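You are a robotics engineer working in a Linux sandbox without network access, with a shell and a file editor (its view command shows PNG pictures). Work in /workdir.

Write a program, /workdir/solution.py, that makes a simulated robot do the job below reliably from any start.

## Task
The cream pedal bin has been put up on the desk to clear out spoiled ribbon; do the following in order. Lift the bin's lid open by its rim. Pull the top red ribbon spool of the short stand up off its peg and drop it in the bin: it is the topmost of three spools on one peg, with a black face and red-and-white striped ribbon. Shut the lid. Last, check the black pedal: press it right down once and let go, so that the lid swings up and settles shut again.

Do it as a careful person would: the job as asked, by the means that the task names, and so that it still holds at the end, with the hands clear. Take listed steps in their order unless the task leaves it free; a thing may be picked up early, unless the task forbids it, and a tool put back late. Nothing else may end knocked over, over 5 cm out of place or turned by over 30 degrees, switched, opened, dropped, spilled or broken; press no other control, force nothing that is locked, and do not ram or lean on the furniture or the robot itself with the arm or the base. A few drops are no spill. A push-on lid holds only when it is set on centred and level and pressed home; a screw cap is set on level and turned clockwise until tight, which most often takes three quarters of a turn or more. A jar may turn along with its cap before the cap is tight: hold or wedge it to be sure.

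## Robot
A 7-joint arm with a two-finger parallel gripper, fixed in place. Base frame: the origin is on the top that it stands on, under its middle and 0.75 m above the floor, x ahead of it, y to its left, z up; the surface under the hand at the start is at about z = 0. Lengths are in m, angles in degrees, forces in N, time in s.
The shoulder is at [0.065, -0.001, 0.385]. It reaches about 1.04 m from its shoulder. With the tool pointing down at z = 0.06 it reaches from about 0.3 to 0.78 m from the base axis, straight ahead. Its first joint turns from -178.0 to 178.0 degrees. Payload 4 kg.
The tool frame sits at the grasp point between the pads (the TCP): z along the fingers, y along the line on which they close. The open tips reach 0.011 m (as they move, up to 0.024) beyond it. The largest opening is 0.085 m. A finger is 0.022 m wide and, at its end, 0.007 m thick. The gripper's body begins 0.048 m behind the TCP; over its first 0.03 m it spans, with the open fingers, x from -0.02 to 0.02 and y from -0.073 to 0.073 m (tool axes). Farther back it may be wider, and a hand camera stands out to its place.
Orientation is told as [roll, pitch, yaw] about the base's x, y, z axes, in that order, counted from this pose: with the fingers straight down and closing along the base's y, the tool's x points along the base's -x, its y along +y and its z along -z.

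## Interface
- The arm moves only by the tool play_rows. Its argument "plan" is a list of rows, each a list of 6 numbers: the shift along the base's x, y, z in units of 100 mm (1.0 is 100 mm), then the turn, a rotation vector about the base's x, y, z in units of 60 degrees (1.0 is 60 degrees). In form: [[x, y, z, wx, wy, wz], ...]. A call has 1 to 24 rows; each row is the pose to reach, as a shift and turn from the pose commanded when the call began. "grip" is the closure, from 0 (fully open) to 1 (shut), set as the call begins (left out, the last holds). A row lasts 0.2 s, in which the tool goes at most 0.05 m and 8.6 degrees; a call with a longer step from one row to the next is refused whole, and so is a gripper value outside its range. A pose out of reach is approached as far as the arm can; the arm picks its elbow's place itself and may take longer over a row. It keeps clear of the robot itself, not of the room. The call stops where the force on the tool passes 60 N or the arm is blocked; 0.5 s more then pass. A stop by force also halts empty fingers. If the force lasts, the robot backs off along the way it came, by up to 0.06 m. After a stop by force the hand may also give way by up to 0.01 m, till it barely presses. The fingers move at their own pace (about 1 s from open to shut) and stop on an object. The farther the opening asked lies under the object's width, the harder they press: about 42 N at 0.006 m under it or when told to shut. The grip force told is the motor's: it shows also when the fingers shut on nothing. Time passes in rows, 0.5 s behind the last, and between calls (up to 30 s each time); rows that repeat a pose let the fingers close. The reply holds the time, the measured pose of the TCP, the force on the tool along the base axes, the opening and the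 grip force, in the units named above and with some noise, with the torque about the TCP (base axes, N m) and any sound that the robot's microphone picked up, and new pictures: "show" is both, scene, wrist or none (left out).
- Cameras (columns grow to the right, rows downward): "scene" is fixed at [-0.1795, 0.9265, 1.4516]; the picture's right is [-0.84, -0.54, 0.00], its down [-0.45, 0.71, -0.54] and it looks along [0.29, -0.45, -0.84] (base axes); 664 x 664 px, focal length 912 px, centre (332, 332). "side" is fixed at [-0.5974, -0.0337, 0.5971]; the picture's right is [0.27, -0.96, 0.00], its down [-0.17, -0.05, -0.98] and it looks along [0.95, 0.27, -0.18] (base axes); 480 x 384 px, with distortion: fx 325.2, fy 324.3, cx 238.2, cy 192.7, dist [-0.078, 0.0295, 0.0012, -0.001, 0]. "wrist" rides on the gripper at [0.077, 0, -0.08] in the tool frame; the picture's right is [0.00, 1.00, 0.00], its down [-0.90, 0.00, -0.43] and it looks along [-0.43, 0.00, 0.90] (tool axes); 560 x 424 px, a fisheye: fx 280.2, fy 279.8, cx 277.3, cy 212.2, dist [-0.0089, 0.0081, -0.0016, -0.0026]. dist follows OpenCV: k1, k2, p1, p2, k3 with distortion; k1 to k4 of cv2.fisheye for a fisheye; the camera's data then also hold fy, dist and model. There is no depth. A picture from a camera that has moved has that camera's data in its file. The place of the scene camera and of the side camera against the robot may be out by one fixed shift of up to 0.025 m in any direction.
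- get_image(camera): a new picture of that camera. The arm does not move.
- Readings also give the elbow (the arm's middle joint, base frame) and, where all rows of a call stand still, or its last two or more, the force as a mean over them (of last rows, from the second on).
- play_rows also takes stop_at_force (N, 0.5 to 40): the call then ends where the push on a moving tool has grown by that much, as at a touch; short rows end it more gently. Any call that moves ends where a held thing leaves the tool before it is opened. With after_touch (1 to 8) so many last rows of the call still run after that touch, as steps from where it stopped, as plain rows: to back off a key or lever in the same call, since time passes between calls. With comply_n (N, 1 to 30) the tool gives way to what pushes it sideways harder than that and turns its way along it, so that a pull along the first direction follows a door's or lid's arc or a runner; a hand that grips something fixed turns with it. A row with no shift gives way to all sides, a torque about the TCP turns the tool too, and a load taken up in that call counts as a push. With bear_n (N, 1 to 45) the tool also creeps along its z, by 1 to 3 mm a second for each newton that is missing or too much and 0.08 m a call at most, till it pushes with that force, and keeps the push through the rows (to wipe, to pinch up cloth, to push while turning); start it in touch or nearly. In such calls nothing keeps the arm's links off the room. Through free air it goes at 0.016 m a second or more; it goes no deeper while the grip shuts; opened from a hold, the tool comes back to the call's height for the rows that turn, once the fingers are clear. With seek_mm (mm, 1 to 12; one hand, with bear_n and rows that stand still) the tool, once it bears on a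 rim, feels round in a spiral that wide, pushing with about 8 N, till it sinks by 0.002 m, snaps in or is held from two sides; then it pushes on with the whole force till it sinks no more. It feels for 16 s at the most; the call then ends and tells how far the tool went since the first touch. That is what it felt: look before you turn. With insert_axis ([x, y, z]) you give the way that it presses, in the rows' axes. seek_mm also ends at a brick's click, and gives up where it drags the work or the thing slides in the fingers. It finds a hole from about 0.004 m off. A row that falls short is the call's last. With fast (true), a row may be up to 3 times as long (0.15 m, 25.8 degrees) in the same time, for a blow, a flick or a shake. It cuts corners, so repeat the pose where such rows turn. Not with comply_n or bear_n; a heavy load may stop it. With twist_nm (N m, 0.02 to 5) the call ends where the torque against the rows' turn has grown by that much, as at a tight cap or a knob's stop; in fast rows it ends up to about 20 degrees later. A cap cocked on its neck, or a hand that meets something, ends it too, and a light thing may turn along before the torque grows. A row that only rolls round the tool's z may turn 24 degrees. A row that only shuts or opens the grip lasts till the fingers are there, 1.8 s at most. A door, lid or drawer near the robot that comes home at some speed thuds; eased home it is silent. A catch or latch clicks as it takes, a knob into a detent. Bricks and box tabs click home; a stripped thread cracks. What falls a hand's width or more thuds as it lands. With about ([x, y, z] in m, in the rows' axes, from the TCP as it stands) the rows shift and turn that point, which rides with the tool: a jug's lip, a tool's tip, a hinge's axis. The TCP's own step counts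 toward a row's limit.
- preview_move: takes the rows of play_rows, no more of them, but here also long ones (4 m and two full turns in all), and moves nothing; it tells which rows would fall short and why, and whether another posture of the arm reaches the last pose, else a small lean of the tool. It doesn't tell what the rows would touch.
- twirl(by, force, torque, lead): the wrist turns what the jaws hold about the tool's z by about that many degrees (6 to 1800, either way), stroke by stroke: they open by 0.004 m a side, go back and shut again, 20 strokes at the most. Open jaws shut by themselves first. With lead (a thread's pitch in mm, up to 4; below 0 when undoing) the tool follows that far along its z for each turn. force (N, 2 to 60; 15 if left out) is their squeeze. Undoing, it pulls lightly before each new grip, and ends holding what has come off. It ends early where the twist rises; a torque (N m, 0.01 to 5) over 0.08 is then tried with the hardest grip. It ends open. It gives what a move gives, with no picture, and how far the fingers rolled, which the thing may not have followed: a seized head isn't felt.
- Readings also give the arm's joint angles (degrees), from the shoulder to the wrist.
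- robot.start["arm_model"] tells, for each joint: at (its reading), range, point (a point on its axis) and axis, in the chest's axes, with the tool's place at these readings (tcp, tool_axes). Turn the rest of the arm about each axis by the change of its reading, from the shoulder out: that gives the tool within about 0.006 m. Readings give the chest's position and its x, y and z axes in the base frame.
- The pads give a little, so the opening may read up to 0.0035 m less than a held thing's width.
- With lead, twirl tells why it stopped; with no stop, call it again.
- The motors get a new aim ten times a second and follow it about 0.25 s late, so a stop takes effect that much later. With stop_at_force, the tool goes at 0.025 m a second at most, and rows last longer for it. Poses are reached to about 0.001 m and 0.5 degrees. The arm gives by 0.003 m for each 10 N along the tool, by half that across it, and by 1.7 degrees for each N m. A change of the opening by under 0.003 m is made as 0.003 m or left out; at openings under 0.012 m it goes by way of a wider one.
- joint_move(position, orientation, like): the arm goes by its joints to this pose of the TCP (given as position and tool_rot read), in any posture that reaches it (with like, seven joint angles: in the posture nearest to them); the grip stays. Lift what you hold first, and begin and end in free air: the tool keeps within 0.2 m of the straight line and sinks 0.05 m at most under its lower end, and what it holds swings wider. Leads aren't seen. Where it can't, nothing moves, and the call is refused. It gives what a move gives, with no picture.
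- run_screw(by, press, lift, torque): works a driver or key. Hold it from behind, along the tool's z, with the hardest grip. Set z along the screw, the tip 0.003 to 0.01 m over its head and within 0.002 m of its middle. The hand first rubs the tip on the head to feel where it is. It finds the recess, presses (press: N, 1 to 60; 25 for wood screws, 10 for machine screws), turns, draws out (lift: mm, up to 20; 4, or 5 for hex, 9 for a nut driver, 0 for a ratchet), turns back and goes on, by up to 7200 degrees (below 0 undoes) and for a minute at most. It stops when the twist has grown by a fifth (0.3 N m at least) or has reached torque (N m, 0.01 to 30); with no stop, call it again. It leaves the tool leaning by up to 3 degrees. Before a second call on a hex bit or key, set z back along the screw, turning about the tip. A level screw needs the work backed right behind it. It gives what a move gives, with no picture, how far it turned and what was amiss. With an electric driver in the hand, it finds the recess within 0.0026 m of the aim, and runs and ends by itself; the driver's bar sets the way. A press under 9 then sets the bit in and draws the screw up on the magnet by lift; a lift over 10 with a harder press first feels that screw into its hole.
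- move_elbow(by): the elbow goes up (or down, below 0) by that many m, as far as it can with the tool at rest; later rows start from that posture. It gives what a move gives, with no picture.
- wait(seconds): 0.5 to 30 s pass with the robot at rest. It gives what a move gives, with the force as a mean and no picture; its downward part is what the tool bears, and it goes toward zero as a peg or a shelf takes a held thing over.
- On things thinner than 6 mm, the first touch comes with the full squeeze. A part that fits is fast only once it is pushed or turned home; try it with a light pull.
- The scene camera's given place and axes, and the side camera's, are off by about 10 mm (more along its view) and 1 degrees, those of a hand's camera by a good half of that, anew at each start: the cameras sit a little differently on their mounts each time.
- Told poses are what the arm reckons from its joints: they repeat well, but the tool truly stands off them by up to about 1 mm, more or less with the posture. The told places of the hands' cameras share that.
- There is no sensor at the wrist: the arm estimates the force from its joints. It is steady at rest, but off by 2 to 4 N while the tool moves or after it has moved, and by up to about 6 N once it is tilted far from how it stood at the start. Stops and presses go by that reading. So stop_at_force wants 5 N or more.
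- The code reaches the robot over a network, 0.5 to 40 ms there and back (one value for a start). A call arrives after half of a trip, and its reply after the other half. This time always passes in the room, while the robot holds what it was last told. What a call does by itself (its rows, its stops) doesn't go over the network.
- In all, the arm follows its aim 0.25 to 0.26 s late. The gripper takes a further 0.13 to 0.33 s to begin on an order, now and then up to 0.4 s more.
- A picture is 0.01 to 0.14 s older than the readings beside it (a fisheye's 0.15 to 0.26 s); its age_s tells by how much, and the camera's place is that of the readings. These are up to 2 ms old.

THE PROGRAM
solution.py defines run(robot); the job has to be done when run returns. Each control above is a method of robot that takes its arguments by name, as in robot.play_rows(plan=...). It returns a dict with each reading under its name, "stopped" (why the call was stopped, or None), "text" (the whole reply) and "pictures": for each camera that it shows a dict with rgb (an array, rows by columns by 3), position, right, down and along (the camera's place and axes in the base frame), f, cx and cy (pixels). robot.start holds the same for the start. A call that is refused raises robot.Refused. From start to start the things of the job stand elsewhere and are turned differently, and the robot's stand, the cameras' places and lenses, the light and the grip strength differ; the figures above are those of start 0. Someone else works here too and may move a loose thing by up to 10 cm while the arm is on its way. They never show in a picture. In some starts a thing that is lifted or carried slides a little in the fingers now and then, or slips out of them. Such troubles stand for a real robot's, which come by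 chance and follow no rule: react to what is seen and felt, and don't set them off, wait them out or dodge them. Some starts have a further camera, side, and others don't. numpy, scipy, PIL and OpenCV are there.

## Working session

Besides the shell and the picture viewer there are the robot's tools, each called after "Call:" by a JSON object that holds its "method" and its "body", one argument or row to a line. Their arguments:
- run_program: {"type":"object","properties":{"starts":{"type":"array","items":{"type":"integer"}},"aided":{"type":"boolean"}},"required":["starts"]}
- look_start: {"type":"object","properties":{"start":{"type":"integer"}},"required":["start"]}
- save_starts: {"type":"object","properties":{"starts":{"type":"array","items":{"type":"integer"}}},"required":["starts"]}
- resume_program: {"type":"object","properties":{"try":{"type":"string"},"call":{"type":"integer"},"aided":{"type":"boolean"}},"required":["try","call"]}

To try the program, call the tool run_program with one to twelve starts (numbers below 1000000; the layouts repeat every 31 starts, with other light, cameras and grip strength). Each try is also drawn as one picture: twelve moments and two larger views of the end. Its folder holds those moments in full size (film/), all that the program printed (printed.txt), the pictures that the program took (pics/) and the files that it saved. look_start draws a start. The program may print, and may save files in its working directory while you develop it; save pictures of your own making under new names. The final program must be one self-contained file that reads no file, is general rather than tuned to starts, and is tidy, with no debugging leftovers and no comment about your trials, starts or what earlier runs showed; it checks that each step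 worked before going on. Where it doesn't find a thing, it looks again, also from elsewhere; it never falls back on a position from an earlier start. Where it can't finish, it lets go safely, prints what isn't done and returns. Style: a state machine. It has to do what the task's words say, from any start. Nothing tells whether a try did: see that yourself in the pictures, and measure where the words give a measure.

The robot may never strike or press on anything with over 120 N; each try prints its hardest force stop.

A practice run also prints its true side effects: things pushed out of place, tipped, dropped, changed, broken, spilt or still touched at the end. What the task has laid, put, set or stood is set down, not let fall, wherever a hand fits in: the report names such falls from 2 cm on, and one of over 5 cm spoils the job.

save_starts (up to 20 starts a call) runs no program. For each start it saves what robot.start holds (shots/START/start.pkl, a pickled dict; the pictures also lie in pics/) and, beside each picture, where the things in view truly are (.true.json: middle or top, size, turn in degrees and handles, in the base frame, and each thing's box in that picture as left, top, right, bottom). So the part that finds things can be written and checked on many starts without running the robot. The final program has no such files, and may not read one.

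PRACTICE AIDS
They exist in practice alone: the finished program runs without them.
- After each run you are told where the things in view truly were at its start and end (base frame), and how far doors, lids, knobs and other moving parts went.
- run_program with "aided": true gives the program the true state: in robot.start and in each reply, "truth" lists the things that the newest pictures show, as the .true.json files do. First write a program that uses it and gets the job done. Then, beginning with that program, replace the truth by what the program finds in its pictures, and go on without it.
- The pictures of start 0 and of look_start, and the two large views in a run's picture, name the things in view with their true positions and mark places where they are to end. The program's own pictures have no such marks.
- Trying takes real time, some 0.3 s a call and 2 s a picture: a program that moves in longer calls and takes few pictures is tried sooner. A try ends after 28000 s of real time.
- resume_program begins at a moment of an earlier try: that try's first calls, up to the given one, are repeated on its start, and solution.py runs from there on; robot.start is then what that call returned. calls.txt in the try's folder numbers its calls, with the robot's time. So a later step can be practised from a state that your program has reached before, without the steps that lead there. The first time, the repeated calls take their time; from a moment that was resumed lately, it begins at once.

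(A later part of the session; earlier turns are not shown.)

```bash
cd /workdir; cat f/a_geom.py f/b_view.py f/c_bin.py
```

```text
"""Open the pedal bin by its rim, bin the top ribbon spool, shut the lid and try the pedal.

Lengths are in metres, forces in newtons and angles in degrees; only joint angles are in radians.
A pose is a 4 x 4 matrix in the base frame. Most helpers take stacks of poses or points as well.
"""

import itertools
from collections import Counter

import cv2
import numpy as np
from scipy import ndimage
from scipy.optimize import least_squares
from scipy.sparse.csgraph import dijkstra
from scipy.spatial import KDTree
from scipy.spatial.transform import Rotation

# The bin, in its own frame: x towards the pedal, z up from the desk.
BIN_RADIUS, BIN_HEIGHT = 0.122, 0.345
RING_RADIUS, FOOT_TOP, COLLAR_BOTTOM = 0.124, 0.026, 0.339
LID_RADIUS, LID_BOTTOM, LID_TOP = 0.125, 0.349, 0.385
DOME_WIDTH, DOME_HEIGHT = 0.052, 0.023
HINGE = np.array([-0.126, 0.0, 0.349])
LID_OPEN, LID_BY_PEDAL = 94.0, 68.0
TAB_REACH, TAB_HALF_WIDTH, TAB_Z = 0.1445, 0.0335, 0.354
PEDAL_REACH, PEDAL_HALF_WIDTH, PEDAL_Z = 0.174, 0.0465, 0.043
PEDAL_TRAVEL = 0.03

# The spool and its stand.
SPOOL_RADIUS, SPOOL_THICKNESS = 0.034, 0.025
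SPOOL_TOP, PEG_TOP = 0.084, 0.132

# The robot.
MAX_GAP = 0.085
TIP = 0.024
MAST = np.array([-0.06, 0.172, 0.0])

X, Y, Z = np.eye(3)
TOOL_DOWN = np.diag([-1.0, 1.0, -1.0])


class Setback(Exception):
    """A step did not come off."""


class NoWay(Setback):
    """The arm finds no clear way to do a step."""


# ---------------------------------------------------------------- geometry

def unit(v):
    v = np.asarray(v, float)
    return v / np.maximum(np.linalg.norm(v, axis=-1, keepdims=True), 1e-12)


def vector(x, y, z):
    return np.stack(np.broadcast_arrays(x, y, z), axis=-1).astype(float)


def heading(degrees):
    return vector(np.cos(np.radians(degrees)), np.sin(np.radians(degrees)), 0.0)


def bearing(v):
    return np.degrees(np.arctan2(v[..., 1], v[..., 0]))


def leaning(towards, tilt):
    """The unit vector that leans from upright by tilt towards this bearing."""
    tilt = np.radians(tilt)[..., None]
    return np.sin(tilt) * heading(towards) + np.cos(tilt) * Z


def placed(position, axes=np.eye(3)):
    position = np.asarray(position, float)
    pose = np.zeros(np.broadcast_shapes(position.shape[:-1], axes.shape[:-2]) + (4, 4))
    pose[..., :3, :3], pose[..., :3, 3], pose[..., 3, 3] = axes, position, 1.0
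    return pose


def turned(axis, degrees):
    spin = np.radians(degrees)[..., None] * axis
    return placed(np.zeros(3), Rotation.from_rotvec(spin.reshape(-1, 3)).as_matrix().reshape(spin.shape + (3,)))


def frame(position, z_axis, x_towards):
    """The pose whose z lies along z_axis and whose x is nearest to x_towards."""
    z = unit(z_axis)
    y = unit(np.cross(z, x_towards))
    return placed(position, np.stack(np.broadcast_arrays(np.cross(y, z), y, z), axis=-1))


def shifted(pose, offset):
    return placed(offset) @ pose


def carried(pose, points):
    return np.asarray(points) @ pose[:3, :3].T + pose[:3, 3]


def spin_between(a, b):
    """The rotation vector, in degrees about the base's axes, that turns pose a into pose b."""
    return Rotation.from_matrix(b[..., :3, :3] @ np.swapaxes(a[..., :3, :3], -1, -2)).as_rotvec(degrees=True)


def between(a, b, count):
    """count evenly spaced poses after a, the last of them b."""
    spin, shift = spin_between(a, b), b[..., :3, 3] - a[..., :3, 3]
    return [placed(a[..., :3, 3] + share * shift, (turned(spin, share) @ a)[..., :3, :3])
            for share in np.arange(1, count + 1) / count]


def cylinder_distance(points, radius, low, high):
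    out = np.hypot(points[..., 0], points[..., 1]) - radius
    over = np.maximum(points[..., 2] - high, low - points[..., 2])
    return np.hypot(np.maximum(out, 0), np.maximum(over, 0)) + np.minimum(np.maximum(out, over), 0)


def box_distance(points, low, high):
    out = np.maximum(np.asarray(low) - points, points - np.asarray(high))
    return np.linalg.norm(np.maximum(out, 0), axis=-1) + np.minimum(out.max(-1), 0)


class Bin:
    """Where the bin stands and which way its pedal points."""

    def __init__(self, x, y, front):
        self.centre = np.array([x, y, 0.0])
        self.front = front
        self.pose = shifted(turned(Z, front), self.centre)

    def lid_pose(self, angle):
        """Carries points of the shut lid, given in the bin's frame, to the lid at this angle."""
        return self.pose @ shifted(turned(-Y, angle), HINGE) @ placed(-HINGE)

    def body_distance(self, points):
        """Distance to the open-topped body."""
        p = points - self.centre
        wall = np.abs(np.hypot(p[..., 0], p[..., 1]) - (RING_RADIUS - 0.006)) - 0.006
        wall = np.where(p[..., 2] > BIN_HEIGHT, np.hypot(np.maximum(wall, 0), p[..., 2] - BIN_HEIGHT), wall)
        return np.minimum(wall, cylinder_distance(p, RING_RADIUS, 0.0, 0.06))

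    def lid_distance(self, points, angle, tab=True):
        p = carried(np.linalg.inv(self.lid_pose(angle)), points)
        gap = np.minimum(cylinder_distance(p, LID_RADIUS, BIN_HEIGHT, LID_TOP - 0.02),
                         cylinder_distance(p, LID_RADIUS - 0.02, BIN_HEIGHT, LID_TOP))
        if tab:
            gap = np.minimum(gap, box_distance(p, [0.1, -TAB_HALF_WIDTH, TAB_Z - 0.003],
                                               [TAB_REACH, TAB_HALF_WIDTH, TAB_Z + 0.003]))
        return gap


# ---------------------------------------------------------------- pictures

# How far a camera may sit off its told place (m) and axes (radians), along its right, down and view.
WRIST_DOUBT = np.array([0.006] * 3 + [0.01] * 3)
SCENE_DOUBT = np.array([0.015] * 3 + [0.018] * 3)


class View:
    """One picture with its camera. fix, shared by all views of that camera, corrects how it sits on its mount."""

    def __init__(self, picture, fix, in_the_way):
        """in_the_way: rows of centre and radius for the parts of the robot that may hide things."""
        self.fix = fix
        axes = np.column_stack([picture["right"], picture["down"], picture["along"]])
        self.told = placed(picture["position"], Rotation.from_matrix(axes).as_matrix())
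        self.focal = np.array([picture["f"], picture.get("fy", picture["f"])])
        self.middle = np.array([picture["cx"], picture["cy"]])
        self.fisheye = picture.get("model") == "fisheye"
        self.lens = np.array([1.0, *picture.get("dist", [])])
        # The square root evens out the contrast between lit and shaded parts.
        self.image = cv2.GaussianBlur(np.sqrt(picture["rgb"].astype(np.float32) / 255), (0, 0), 0.7)
        self.soft = cv2.GaussianBlur(self.image, (0, 0), 1.5)
        slope = np.linalg.norm(np.gradient(self.soft, axis=(0, 1)), axis=(0, -1))
        self.paleness = self.soft.min(-1) / max(float(np.percentile(self.soft.min(-1), 90)), 0.01)
        self.plain = ((1.2 - slope / 0.03).clip(0, 1) * (4 * self.paleness - 2.2).clip(0, 1)).astype(np.float32)
        rays = self.own_rays(np.moveaxis(np.mgrid[:slope.shape[0], :slope.shape[1]][::-1], 0, -1))
        usable = ndimage.binary_erosion(rays[..., 2] > np.cos(np.radians(57)), iterations=3)
        for way, radius in zip(carried(np.linalg.inv(self.pose), in_the_way[:, :3]), in_the_way[:, 3]):
            usable &= rays @ unit(way) < np.cos((radius + 0.008) / np.linalg.norm(way))
        self.usable = usable.astype(np.float32)

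    @property
    def pose(self):
        return self.told @ placed(self.fix[:3], Rotation.from_rotvec(self.fix[3:]).as_matrix())

    @property
    def eye(self):
        return self.pose[:3, 3]

    def stretch(self, angle):
        return np.polynomial.polynomial.polyval(angle ** 2, self.lens)

    def own_rays(self, pixels):
        """The rays through these pixels, in the camera's frame."""
        flat = (pixels - self.middle) / self.focal
        if not self.fisheye:
            return unit(vector(flat[..., 0], flat[..., 1], 1.0))
        angle = radius = np.linalg.norm(flat, axis=-1, keepdims=True)
        for _ in range(4):
            angle = radius / self.stretch(angle)
        return np.concatenate([unit(flat) * np.sin(angle), np.cos(angle)], axis=-1)

    def project(self, points):
        p = carried(np.linalg.inv(self.pose), points)
        if not self.fisheye:
            return p[..., :2] / np.maximum(p[..., 2:], 1e-3) * self.focal + self.middle
        off_axis = np.maximum(np.hypot(p[..., :1], p[..., 1:2]), 1e-9)
        angle = np.arctan2(off_axis, p[..., 2:])
        return p[..., :2] * (angle * self.stretch(np.minimum(angle, 1.3)) / off_axis) * self.focal + self.middle

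    def read(self, pixels, image=None):
        """The image's values at these pixels; zero outside it."""
        image = self.image if image is None else image
        flat = pixels.reshape(-1, 2).clip(-9, 9999).astype(np.float32)
        rows = np.resize(flat, (len(flat) // 1000 + 1, 1000, 2))
        values = cv2.remap(image, rows, None, cv2.INTER_LINEAR).reshape((-1,) + image.shape[2:])
        return values[:len(flat)].reshape(pixels.shape[:-1] + image.shape[2:])

    def sees(self, pixels):
        return self.read(pixels, self.usable) > 0.99



def tamed(misfits, scale):
    """Lessens the pull of misfits far beyond scale."""
    return scale * np.arcsinh(misfits / scale)

# ---------------------------------------------------------------- seeing the bin

AROUND = heading(np.arange(0, 360, 6.0))


def edge(pose, points, along, out, lighter):
    """Rows of: a point on an edge, the edge's direction, the way across it, and 1 if it gets lighter that way."""
    along, out = (np.broadcast_to(v, points.shape) @ pose[:3, :3].T for v in (along, out))
    return np.column_stack([carried(pose, points), along, out, np.broadcast_to(lighter, len(points))])


def plate_edge(pose, eye, corner, root, low, high):
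    """The outline of a dark plate that juts from the bin, from its root at the side to its outer corner and on."""
    corner, root = np.array([*corner, 0.0]), np.array([*root, 0.0])
    share = np.linspace(0.1, 0.7, 6)[:, None]
    points = np.vstack([root + share * (corner - root), corner * (X + share * Y)])
    along = np.repeat([unit(corner - root), -Y], len(share), axis=0)
    out = np.cross(Z, along)
    points, along, out = (np.vstack([v, v * [1, -1, 1]]) for v in (points, along, out))
    eye = carried(np.linalg.inv(pose), eye)
    facing = np.sum((eye - points) * out, axis=1) > 0
    points[:, 2] = np.where(facing == (eye[2] > high), low, high)
    return edge(pose, points, along, out, 1)


def lid_edge(bin_, angle, eye):
    """The lid's outline."""
    pose = bin_.lid_pose(angle)
    eye = carried(np.linalg.inv(pose), eye)
    t = np.linspace(0, 1.4, 12)
    radius = np.r_[LID_RADIUS, LID_RADIUS - DOME_WIDTH * (1 - np.cos(t))]
    height = np.r_[LID_BOTTOM, TAB_Z + DOME_HEIGHT * np.sin(t)]
    outermost = np.arctan2(radius - (AROUND @ eye)[:, None], np.abs(eye[2] - height)).argmax(1)
    points = radius[outermost, None] * AROUND + height[outermost, None] * Z
    over_ring = (outermost == 0) & (angle < 3)
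    out = np.where((outermost == 0)[:, None], AROUND - Z, AROUND + Z) if eye[2] > BIN_HEIGHT else AROUND
    return edge(pose, points, np.cross(Z, AROUND), -out, over_ring)[4:-3]


def body_edges(bin_, angle, eye):
    """The dark rings and the outline: all that looks the same whichever way the bin is turned."""
    rings = [edge(bin_.pose, radius * AROUND + z * Z, np.cross(Z, AROUND), out * Z, 1)[4:-3]
             for radius, z, out in ((RING_RADIUS, 0.0, -1), (BIN_RADIUS, FOOT_TOP, 1),
                                    (RING_RADIUS, COLLAR_BOTTOM, -1))]
    eye = carried(np.linalg.inv(bin_.pose), eye)
    spread = np.degrees(np.arccos(min(1.0, BIN_RADIUS / np.hypot(*eye[:2]))))
    sides = [edge(bin_.pose, BIN_RADIUS * out + vector(0, 0, np.linspace(0.04, 0.32, 14)), Z, out, 0)
             for out in heading(bearing(eye) + np.array([-spread, spread]))]
    return np.vstack(rings + sides)


def tab_edge(bin_, angle, eye):
    return plate_edge(bin_.lid_pose(angle), eye, (TAB_REACH, TAB_HALF_WIDTH), (LID_RADIUS, TAB_HALF_WIDTH + 0.004),
                      TAB_Z - 0.002, TAB_Z + 0.0016)


def pedal_edge(bin_, angle, eye):
    return plate_edge(bin_.pose, eye, (PEDAL_REACH, PEDAL_HALF_WIDTH), (0.135, PEDAL_HALF_WIDTH),
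                      PEDAL_Z - 0.0065, PEDAL_Z)


ROUND_PARTS = [body_edges, lid_edge]
ALL_PARTS = ROUND_PARTS + [tab_edge, pedal_edge]


def edges_of(parts, bin_, angle, eye):
    return np.vstack([part(bin_, angle, eye) for part in parts])


def behind_lid(bin_, angle, eye, points):
    to_lid = np.linalg.inv(bin_.lid_pose(angle))
    points, eye = carried(to_lid, points), carried(to_lid, eye)
    hidden = False
    for z, radius in ((TAB_Z - 0.002, LID_RADIUS - 0.002), (TAB_Z + 0.8 * DOME_HEIGHT, LID_RADIUS - 0.5 * DOME_WIDTH)):
        share = (z - points[:, 2:]) / (eye[2] - points[:, 2:])
        crossing = points + share * (eye - points)
        hidden |= (0 < share[:, 0]) & (share[:, 0] < 1) & (np.hypot(*crossing[:, :2].T) < radius)
    return hidden


def in_sight(bin_, angle, view, edges):
    """Tells which edge points are in the picture and not hidden by the bin itself."""
    points = edges[:, :3]
    sight = points + np.geomspace(0.005, 0.4, 24)[:, None, None] * unit(view.eye - points)
    behind_body = (cylinder_distance(sight - bin_.centre, BIN_RADIUS - 0.001, 0.0, BIN_HEIGHT - 0.003) < 0).any(0)
    return ~behind_body & ~behind_lid(bin_, angle, view.eye, points) & view.sees(view.project(points))


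def edge_normals(view, edges):
    """The pixels of these edge points, and the way across the edge in the picture."""
    pixels, along, out = view.project(edges[:, :3] + 0.001 * np.stack([0 * edges[:, :3], edges[:, 3:6], edges[:, 6:9]]))
    normals = unit(along - pixels)[:, ::-1] * [1, -1]
    return pixels, normals * np.sign(np.sum(normals * (out - pixels), axis=1, keepdims=True))


def contrast(view, pixels, normals, lighter, reach, image=None):
    """How strongly the picture changes across edges at these pixels, in the expected sense where there is one."""
    change = view.read(pixels + reach * normals, image) - view.read(pixels - reach * normals, image)
    return np.where(lighter > 0, change.mean(-1), np.linalg.norm(change, axis=-1) / 2) * view.sees(pixels)


def edge_score(view, edges, shifts=np.zeros(3)):
    """The sum of the edges' contrast, each counted up to 1, for the edges moved by each of the shifts."""
    _, normals = edge_normals(view, edges)
    pixels = view.project(edges[:, :3] + shifts[..., None, :])
    return (contrast(view, pixels, normals, edges[:, 9], 2.5, view.soft) / 0.1).clip(-1, 1).sum(-1)


def seen_edges(parts, bin_, angle, view):
    edges = edges_of(parts, bin_, angle, view.eye)
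    return edges[in_sight(bin_, angle, view, edges)]


def plainness(view, centres):
    """How smooth and pale the picture is where bins at these places would be, from 0 to 1."""
    inside = np.vstack([radius * AROUND[::3] + z * Z for radius, z in ((0.07, 0.12), (0.07, 0.22), (0.05, 0.37), (0.1, 0.36))])
    pixels = view.project(inside + centres[..., None, :])
    seen = view.sees(pixels)
    return np.sum(view.read(pixels, view.plain) * seen, axis=-1) / (seen.sum(-1) + 5)


def likely_places(views, angle, around, reach):
    """Places near around where a bin fits the pictures, the best first."""
    tile = np.arange(-8, 9) * 0.006
    shifts = vector(*np.meshgrid(tile, tile), 0.0).reshape(-1, 3)
    tiles = np.arange(-round(reach / 0.1), round(reach / 0.1) + 1) * 0.1
    parts = [body_edges, lid_edge] if angle < 3 else [body_edges]
    found = []
    for middle in around + vector(*np.meshgrid(tiles, tiles), 0.0).reshape(-1, 3):
        if 0.3 < np.linalg.norm(middle) < 1.0:
            edges = [seen_edges(parts, Bin(*middle[:2], 0.0), 0.0, view) for view in views]
            score = sum(edge_score(view, each, shifts) * plainness(view, middle + shifts) ** 3
                        for view, each in zip(views, edges)) / (sum(map(len, edges)) + 40)
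            found.append((score.max(), middle + shifts[score.argmax()]))
    return [place for _, place in sorted(found, key=lambda each: -each[0])]


def likely_front(views, angle, centre):
    """The bin at this place, turned so that its tab and pedal best fit the pictures."""
    parts = [tab_edge, pedal_edge] + ([] if angle < 3 else [lid_edge])
    bins = [Bin(*centre[:2], front) for front in np.arange(0, 360, 3.0)]
    scores = [sum(edge_score(view, seen_edges(parts, bin_, angle, view)) for view in views) for bin_ in bins]
    return bins[int(np.argmax(scores))]


def likely_lid_angle(views, bin_):
    """The angle at which the lid, its tab and the dark mouth under it best fit the pictures."""
    angles = np.arange(0, LID_OPEN + 4, 1.0)
    mouth = bin_.centre + BIN_HEIGHT * Z + np.vstack([radius * AROUND[::3] for radius in (0.035, 0.07, 0.1)])
    scores = np.zeros(len(angles))
    for view in views:
        pixels = view.project(mouth)
        dark = (4.5 - 7 * view.read(pixels, view.paleness)).clip(-1, 1) * view.sees(pixels)
        scores += [edge_score(view, seen_edges([lid_edge, tab_edge], bin_, angle, view))
                   + 0.5 * dark[~behind_lid(bin_, angle, view.eye, mouth)].sum() for angle in angles]
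    likely_lid_angle.s = np.array(scores)
    return angles[np.argmax(scores)]


def nearest_edges(view, edges, window, image=None):
    """For each edge point: the pixel of the edge found within window, the way across it, and its weight."""
    pixels, normals = edge_normals(view, edges)
    offsets = np.arange(-window, window + 0.1, 0.5)
    strength = contrast(view, pixels + offsets[:, None, None] * normals, normals, edges[:, 9], 1.0, image)
    peak = (strength * (1 - 0.5 * (offsets[:, None] / window) ** 2)).argmax(0)
    inside = (peak > 0) & (peak < len(offsets) - 1)
    before, at, after = strength[peak.clip(1, len(offsets) - 2) + np.arange(-1, 2)[:, None], np.arange(len(edges))]
    offset = offsets[peak] + (0.25 * (after - before) / np.maximum(2 * at - before - after, 1e-4)).clip(-0.5, 0.5)
    return pixels + offset[:, None] * normals, normals, inside * (at / 0.08 - 0.1).clip(0, 1)


def share_found(views, bin_, angle, parts=ALL_PARTS, window=2):
    """The share of the edges in sight that the pictures show where they should be."""
    weights = np.concatenate([nearest_edges(view, seen_edges(parts, bin_, angle, view), window)[2] for view in views])
    return np.sum(weights > 0.2) / (len(weights) + 10)


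def fit_bin(views, bin_, angle, parts=ALL_PARTS, windows=(12, 6, 3, 2), play=0.05, fix_doubt=(), pairs=()):
    """Fits the bin, moved by about play at most, to the edges in the pictures.

    With fix_doubt the fix of the views' camera is fitted too, also to the common features of pairs of its views.
    """
    fix = views[0].fix[:len(fix_doubt)]
    doubt = np.r_[play, play, 400 * play, fix_doubt]
    expected = np.r_[bin_.centre[:2], bin_.front, 0 * fix]

    def misfit(trial):
        fix[:] = trial[3:]
        moved, errors = Bin(*trial[:3]), [ray_misses(pairs)]
        for view, (seen, pixels, normals, weights) in zip(views, found):
            off = view.project(edges_of(parts, moved, angle, view.eye)[seen, :3]) - pixels
            errors.append(weights * np.sum(off * normals, axis=1))
        return np.r_[tamed(np.concatenate(errors), window / 6), (trial - expected) / doubt]

    for window in windows:
        found = []
        for view in views:
            edges = edges_of(parts, bin_, angle, view.eye)
            seen = in_sight(bin_, angle, view, edges)
            found.append((seen, *nearest_edges(view, edges[seen], window)))
        numbers = least_squares(misfit, np.r_[bin_.centre[:2], bin_.front, fix], max_nfev=8, x_scale=doubt).x
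        bin_, fix[:] = Bin(*numbers[:3]), numbers[3:]
    return bin_
```

```bash
cd /workdir; cat f/h_job.py
```

```text
# ---------------------------------------------------------------- the job

class Job:
    """The state machine. Each state does one step, checks it, and returns the next state."""

    TRIES = 4

    def __init__(self, robot):
        self.driver = Driver(robot)
        self.room = Room(self.driver.arm)
        self.planner = Planner(self.driver.arm, self.room)
        self.views = [self.driver.view("wrist", robot.start)]
        self.pairs = []
        self.surveys = 0
        self.face = None
        self.spool_binned = self.pedal_pressed = False
        self.setbacks = Counter()

    def run(self):
        state = self.survey
        while state is not None:
            print(state.__name__.replace("_", " "))
            try:
                state = state()
            except (Setback, self.driver.robot.Refused) as setback:
                print(f"  setback: {setback}")
                state = self.recover(state)

    def next_step(self):
        """The state that goes on with the job from where it stands."""
        if self.spool_binned:
            if self.room.lid_angle > 0:
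                return self.shut_lid
            return self.stand_clear if self.pedal_pressed else self.press_pedal
        if self.room.laden:
            return self.drop_spool
        if self.face is None:
            return self.find_spool
        return self.pick_spool if self.room.lid_angle == LID_OPEN else self.open_lid

    def recover(self, state):
        self.setbacks[state] += 1
        self.driver.back_out()
        return self.find_bin if self.setbacks[state] < self.TRIES else self.give_up

    # ---- what the states share

    def reach(self, *ways):
        """Swings to the start of the best of these ways. Gives that way and its choice."""
        way, choice, route = self.planner.choose(ways, self.driver.posture)
        if not self.room.laden and abs(self.driver.gap - way.gap) > 0.004:
            self.driver.open_to(way.gap)
        self.driver.swing(route)
        return way, choice

    def look(self, sights):
        """The hand's views from each (eye, target, roll) that it can reach."""
        views = []
        for eye, target, roll in sights:
            flat = eye * [1, 1, 0]
            eye = eye - unit(flat) * max(0.0, np.linalg.norm(flat) - 0.66)
            try:
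                self.reach(LookWay(self.room, eye, target, roll))
            except NoWay:
                continue
            self.driver.wait()
            views.append(self.driver.view("wrist"))
        if not views:
            raise Setback("the arm finds no place to look from")
        return views

    def place_bin(self, bin_):
        self.room.bin = bin_
        self.room.airspace["bin"] = (bin_.centre, 0.45, 0.42) if self.room.field is None else (bin_.centre, 0.52, 0.24)

    def search_bin(self, views, fix_doubt=()):
        """Places the bin roughly, if these views show it anywhere."""
        angle, fix = self.room.lid_angle, views[0].fix
        parts, before = ROUND_PARTS if angle == 0 else [body_edges], fix.copy()
        for place in likely_places(views, angle, np.zeros(3), 1.0)[:8]:
            bin_ = fit_bin(views, Bin(*place[:2], 0.0), 0.0, parts, fix_doubt=fix_doubt)
            found = share_found(views, bin_, 0.0, parts) > 0.55
            if found:
                self.place_bin(likely_front(views, angle, bin_.centre))
            fix[:] = before
            if found:
                return True
        return False

    def seen_lid_angle(self, views):
        angle = likely_lid_angle(views, self.room.bin)
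        return 0.0 if angle < 3 else LID_OPEN if angle > LID_OPEN - 6 else angle

    def check_bin(self):
        """Makes sure that the bin still stands where it was seen, and follows a slight shift."""
        self.driver.wait()
        views, before = [self.driver.view("scene"), self.driver.view("wrist")], self.room.bin
        bin_ = fit_bin(views, before, self.room.lid_angle, windows=(5, 3, 2), play=0.002)
        shift = np.abs(bin_.pose - before.pose)[:2] @ [PEDAL_REACH, 0, 0, 1]
        note('check', shift.round(4), share_found(views, bin_, self.room.lid_angle), [round(share_found([v], bin_, self.room.lid_angle), 2) for v in views], bin_.centre.round(4), round(bin_.front, 1))
        if np.linalg.norm(shift) > 0.008 or share_found(views, bin_, self.room.lid_angle) < 0.5:
            raise Setback("the bin is not as it was")
        self.place_bin(bin_)

    def move_lid(self, end):
        """Takes the lid by the tab on its rim and eases it to this angle."""
        driver, start = self.driver, self.room.lid_angle
        way, choice = self.reach(*[kind(self.room, start, end, side)
                                   for kind in (LidByFaces, LidByEdges) for side in (1, -1)])
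        note(type(way).__name__, way.side, choice.round(), self.planner.worst)
        self.check_bin()
        driver.advance(way.poses(*choice)[1:3])
        driver.trail = []
        driver.open_to(way.closed_gap(*choice))
        nearly = LID_OPEN - 4 if end else 4.0
        stopped = driver.follow([way.held(angle, *choice) for angle in np.linspace(start, nearly, 24)], stop_at_force=20)
        note('arc', driver.reading['ft_force'], driver.gap)
        if not end and not stopped:
            driver.follow([way.held(-0.5, *choice)], step=0.001, stop_at_force=5)
            note('home', driver.reading['ft_force'], driver.reading['stopped'])
        driver.open_to(way.gap)
        driver.follow(way.way_out(driver.pose), step=0.015)
        driver.wait(1.0)
        self.room.lid_angle = self.seen_lid_angle([driver.view("scene"), driver.view("wrist")])
        if self.room.lid_angle != end:
            raise Setback(f"the lid stands at {self.room.lid_angle:.0f} degrees" + (f": {stopped}" if stopped else ""))

    def search_spool(self, views, around, reach, height_doubt):
        """The middle of the black face with red ribbon under it in these views, or None."""
        for place in likely_discs(views, around, reach)[:6]:
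            face, share = fit_disc(views, place, height_doubt)
            note('disc', face.round(4), share, ribbon_redness(views, face))
            if share > 0.65 and abs(face[2] - around[2]) < 0.012 and ribbon_redness(views, face) > 0.03:
                return vector(*face[:2], around[2])
        return None

    def check_spool(self):
        """Makes sure that the spool is still where it was seen, and refines its place."""
        self.driver.wait()
        before, self.face = self.face, self.search_spool([self.driver.view("wrist")], self.face, 0.07, 0.0005)
        if self.face is None or np.linalg.norm(self.face - before) > 0.012:
            self.face = None
            raise Setback("the spool is not where it was")

    def check_hold(self):
        self.room.laden = self.driver.laden = SPOOL_THICKNESS / 2 < self.driver.gap < 2 * SPOOL_RADIUS + 0.005
        if not self.room.laden:
            self.face = None
            raise Setback("the spool is not in the fingers")

    # ---- the states

    def survey(self):
        """Looks over the desk from an arc of places, rolling the hand so that its camera can be calibrated."""
        seen = self.search_bin([self.driver.view("scene")], SCENE_DOUBT)
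        last = max(bearing(self.room.bin.centre) - 25, 10) if seen and not self.surveys else 120
        bearings = np.linspace(-65 - 25 * self.surveys, last, 9 if last > 90 else 6)
        rolls = np.sign(self.driver.posture[6]) * np.linspace(2.6, -0.9, len(bearings))
        self.surveys += 1
        self.views += self.look([(0.37 * heading(way) + 0.6 * Z, (0.5 + 0.12 * (k % 2)) * heading(way) + 0.12 * Z, roll)
                                 for k, (way, roll) in enumerate(zip(bearings, rolls))])
        self.pairs = common_features(self.views)
        calibrate(self.driver.fixes["wrist"], self.pairs)
        return self.find_bin

    def find_bin(self):
        """Finds the bin, then measures it from three sides and calibrates both cameras on it."""
        room, driver = self.room, self.driver
        scene = [driver.view("scene")]
        if not (self.search_bin(scene, SCENE_DOUBT) or self.search_bin(self.views[-6:])):
            if self.surveys < 3:
                return self.survey
            raise Setback("the bin is nowhere to be seen")
        note('rough', room.bin.centre.round(3), room.bin.front)
        height = 0.6 if room.lid_angle == 0 else 0.68
        sights = [(carried(room.bin.pose, 0.27 * heading(way) + height * Z), carried(room.bin.pose, [0.1, 0, 0.25]), None)
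                  for way in (-50, 0, 50)]
        views = self.look(sorted(sights, key=lambda sight: np.linalg.norm(sight[0] - driver.pose[:3, 3])))
        scene = [driver.view("scene")]
        if self.face is None and room.field is None:
            self.views += views
            self.pairs = common_features(self.views)
        parts = ROUND_PARTS if room.lid_angle == 0 else [body_edges]
        place = likely_places(views, room.lid_angle, room.bin.centre, 0.1)[0]
        bin_ = likely_front(views, room.lid_angle, fit_bin(views, Bin(*place[:2], 0.0), 0.0, parts).centre)
        self.place_bin(bin_)
        room.lid_angle = self.seen_lid_angle(views)
        bin_ = fit_bin(views, bin_, room.lid_angle, windows=(8, 4, 2, 2), fix_doubt=WRIST_DOUBT, pairs=self.pairs)
        note('bin', bin_.centre.round(4), round(bin_.front, 1), room.lid_angle, [round(share_found([v], bin_, room.lid_angle), 2) for v in views], share_found(views, bin_, room.lid_angle, [tab_edge, pedal_edge]), (views[0].fix * 1000).round(1))
        if min(share_found([view], bin_, room.lid_angle) for view in views) < 0.35:
            raise Setback("the views of the bin do not agree")
        self.place_bin(bin_)
        self.calibrate_scene(scene)
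        return self.next_step()

    def calibrate_scene(self, scene):
        room, fix = self.room, scene[0].fix
        fix[:] = 0
        told = likely_places(scene, room.lid_angle, room.bin.centre, 0.1)[0]
        fix[:3] = (room.bin.centre - told) @ scene[0].told[:3, :3]
        fit_bin(scene, room.bin, room.lid_angle, play=1e-5, fix_doubt=SCENE_DOUBT)
        note('scene', (fix * 1000).round(), share_found(scene, room.bin, room.lid_angle))

    def find_spool(self):
        """Finds the spool, looks at it from several sides, and maps the clutter from all these views."""
        room = self.room
        rough = self.search_spool(self.views, vector(0.1, 0.0, SPOOL_TOP), 0.75, 0.01)
        if rough is None:
            if self.surveys < 3:
                return self.survey
            raise Setback("the spool is nowhere to be seen")
        room.airspace["spool"] = (rough, 0.17, 0.44)
        views = self.look([(rough * [1, 1, 0] + out * heading(bearing(-rough) + way) + height * Z, rough + 0.1 * Z, None)
                           for way, out, height in ((-55, 0.2, 0.56), (-20, 0.26, 0.6), (15, 0.19, 0.57), (50, 0.24, 0.58))])
        self.views += views
        self.face = self.search_spool(views, rough, 0.16, 0.01)
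        if self.face is None:
            raise Setback("the spool is not where it was")
        points = surface_points(self.views[-16:])
        own = np.minimum.reduce([cylinder_distance(points - room.bin.centre, LID_RADIUS, 0.0, LID_TOP) - 0.025,
                                 room.bin.lid_distance(points, room.lid_angle) - 0.025,
                                 box_distance(carried(np.linalg.inv(room.bin.pose), points), [0, -PEDAL_HALF_WIDTH, 0],
                                              [PEDAL_REACH, PEDAL_HALF_WIDTH, PEDAL_Z]) - 0.02,
                                 cylinder_distance(points - self.face, SPOOL_RADIUS, -SPOOL_TOP, 0.0) - 0.015,
                                 cylinder_distance(points - self.face, 0.005, 0.0, PEG_TOP - SPOOL_TOP) - 0.015])
        self.clutter = points[own > 0]; keep('cloud', self.clutter)
        room.set_clutter(without_strays(self.clutter, 100))
        self.place_bin(room.bin)
        return self.next_step()

    def open_lid(self):
        self.move_lid(LID_OPEN)
        return self.next_step()

    def pick_spool(self):
        driver = self.driver
        way, choice = self.reach(SpoolWay(self.room, self.face))
        note('spool', choice.round(2), self.planner.worst)
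        for leg in (slice(1, 5), slice(5, 7)):
            driver.advance(way.poses(*choice)[leg])
            self.check_spool()
            way.face = self.face
        driver.advance(way.poses(*choice)[6:])
        driver.open_to(0.0)
        note('gap', driver.gap)
        if abs(driver.gap - 2 * SPOOL_RADIUS) > 0.006:
            driver.open_to(MAX_GAP)
            raise Setback("the fingers did not close on the spool")
        stopped = driver.back_out(step=0.01)
        note('gap', driver.gap, stopped)
        self.check_hold()
        if stopped:
            raise Setback("the spool does not come off its peg: " + stopped)
        return self.next_step()

    def drop_spool(self):
        driver = self.driver
        way, choice = self.reach(DropWay(self.room))
        note('drop', choice.round(2), self.planner.worst, driver.gap)
        self.check_hold()
        self.check_bin()
        driver.advance(way.poses(*choice)[1:])
        self.check_hold()
        driver.open_to(MAX_GAP)
        note(driver.reading.get('heard'))
        driver.wait()
        note(driver.reading.get('heard'))
        self.room.laden = driver.laden = False
        self.spool_binned = True
        driver.back_out()
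        driver.view('wrist')
        return self.next_step()

    def shut_lid(self):
        self.move_lid(0.0)
        return self.next_step()

    def press_pedal(self):
        driver = self.driver
        way, choice = self.reach(PedalWay(self.room))
        note('pedal', choice.round(2), self.planner.worst)
        self.check_bin()
        driver.advance(way.poses(*choice)[1:6])
        self.check_bin()
        touch = way.poses(*choice)[6]
        driver.advance([shifted(touch, 0.008 * Z)])
        driver.wait()
        unloaded = driver.lift
        driver.advance([shifted(touch, -0.02 * Z)], force=28)
        pushes = []
        while len(pushes) < 16 and (not pushes or pushes[-1] < min(min(pushes) + 11, 28)):
            driver.follow([shifted(driver.pose, -0.002 * Z)])
            driver.wait()
            pushes.append(driver.lift - unloaded)
        swung = likely_lid_angle([driver.view("scene")], self.room.bin)
        note(np.round(pushes), 'depth', touch[2, 3] - driver.pose[2, 3], 'swung', swung, driver.reading['ft_force'])
        driver.follow([shifted(touch, 0.008 * Z)], step=0.003)
        driver.back_out()
        if swung < LID_BY_PEDAL / 2:
            raise Setback("the lid did not swing up")
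        self.pedal_pressed = True
        return self.next_step()

    def stand_clear(self):
        """Takes the hand well away, and sees that the lid has settled shut."""
        room = self.room
        views = self.look([(0.4 * heading(bearing(room.bin.centre) - 35) + 0.62 * Z, room.bin.centre + 0.3 * Z, None)])
        room.lid_angle = self.seen_lid_angle(views + [self.driver.view("scene")])
        if room.lid_angle > 0:
            raise Setback("the lid has not settled shut")
        print("The job is done.")

    def give_up(self):
        print("not done")
```

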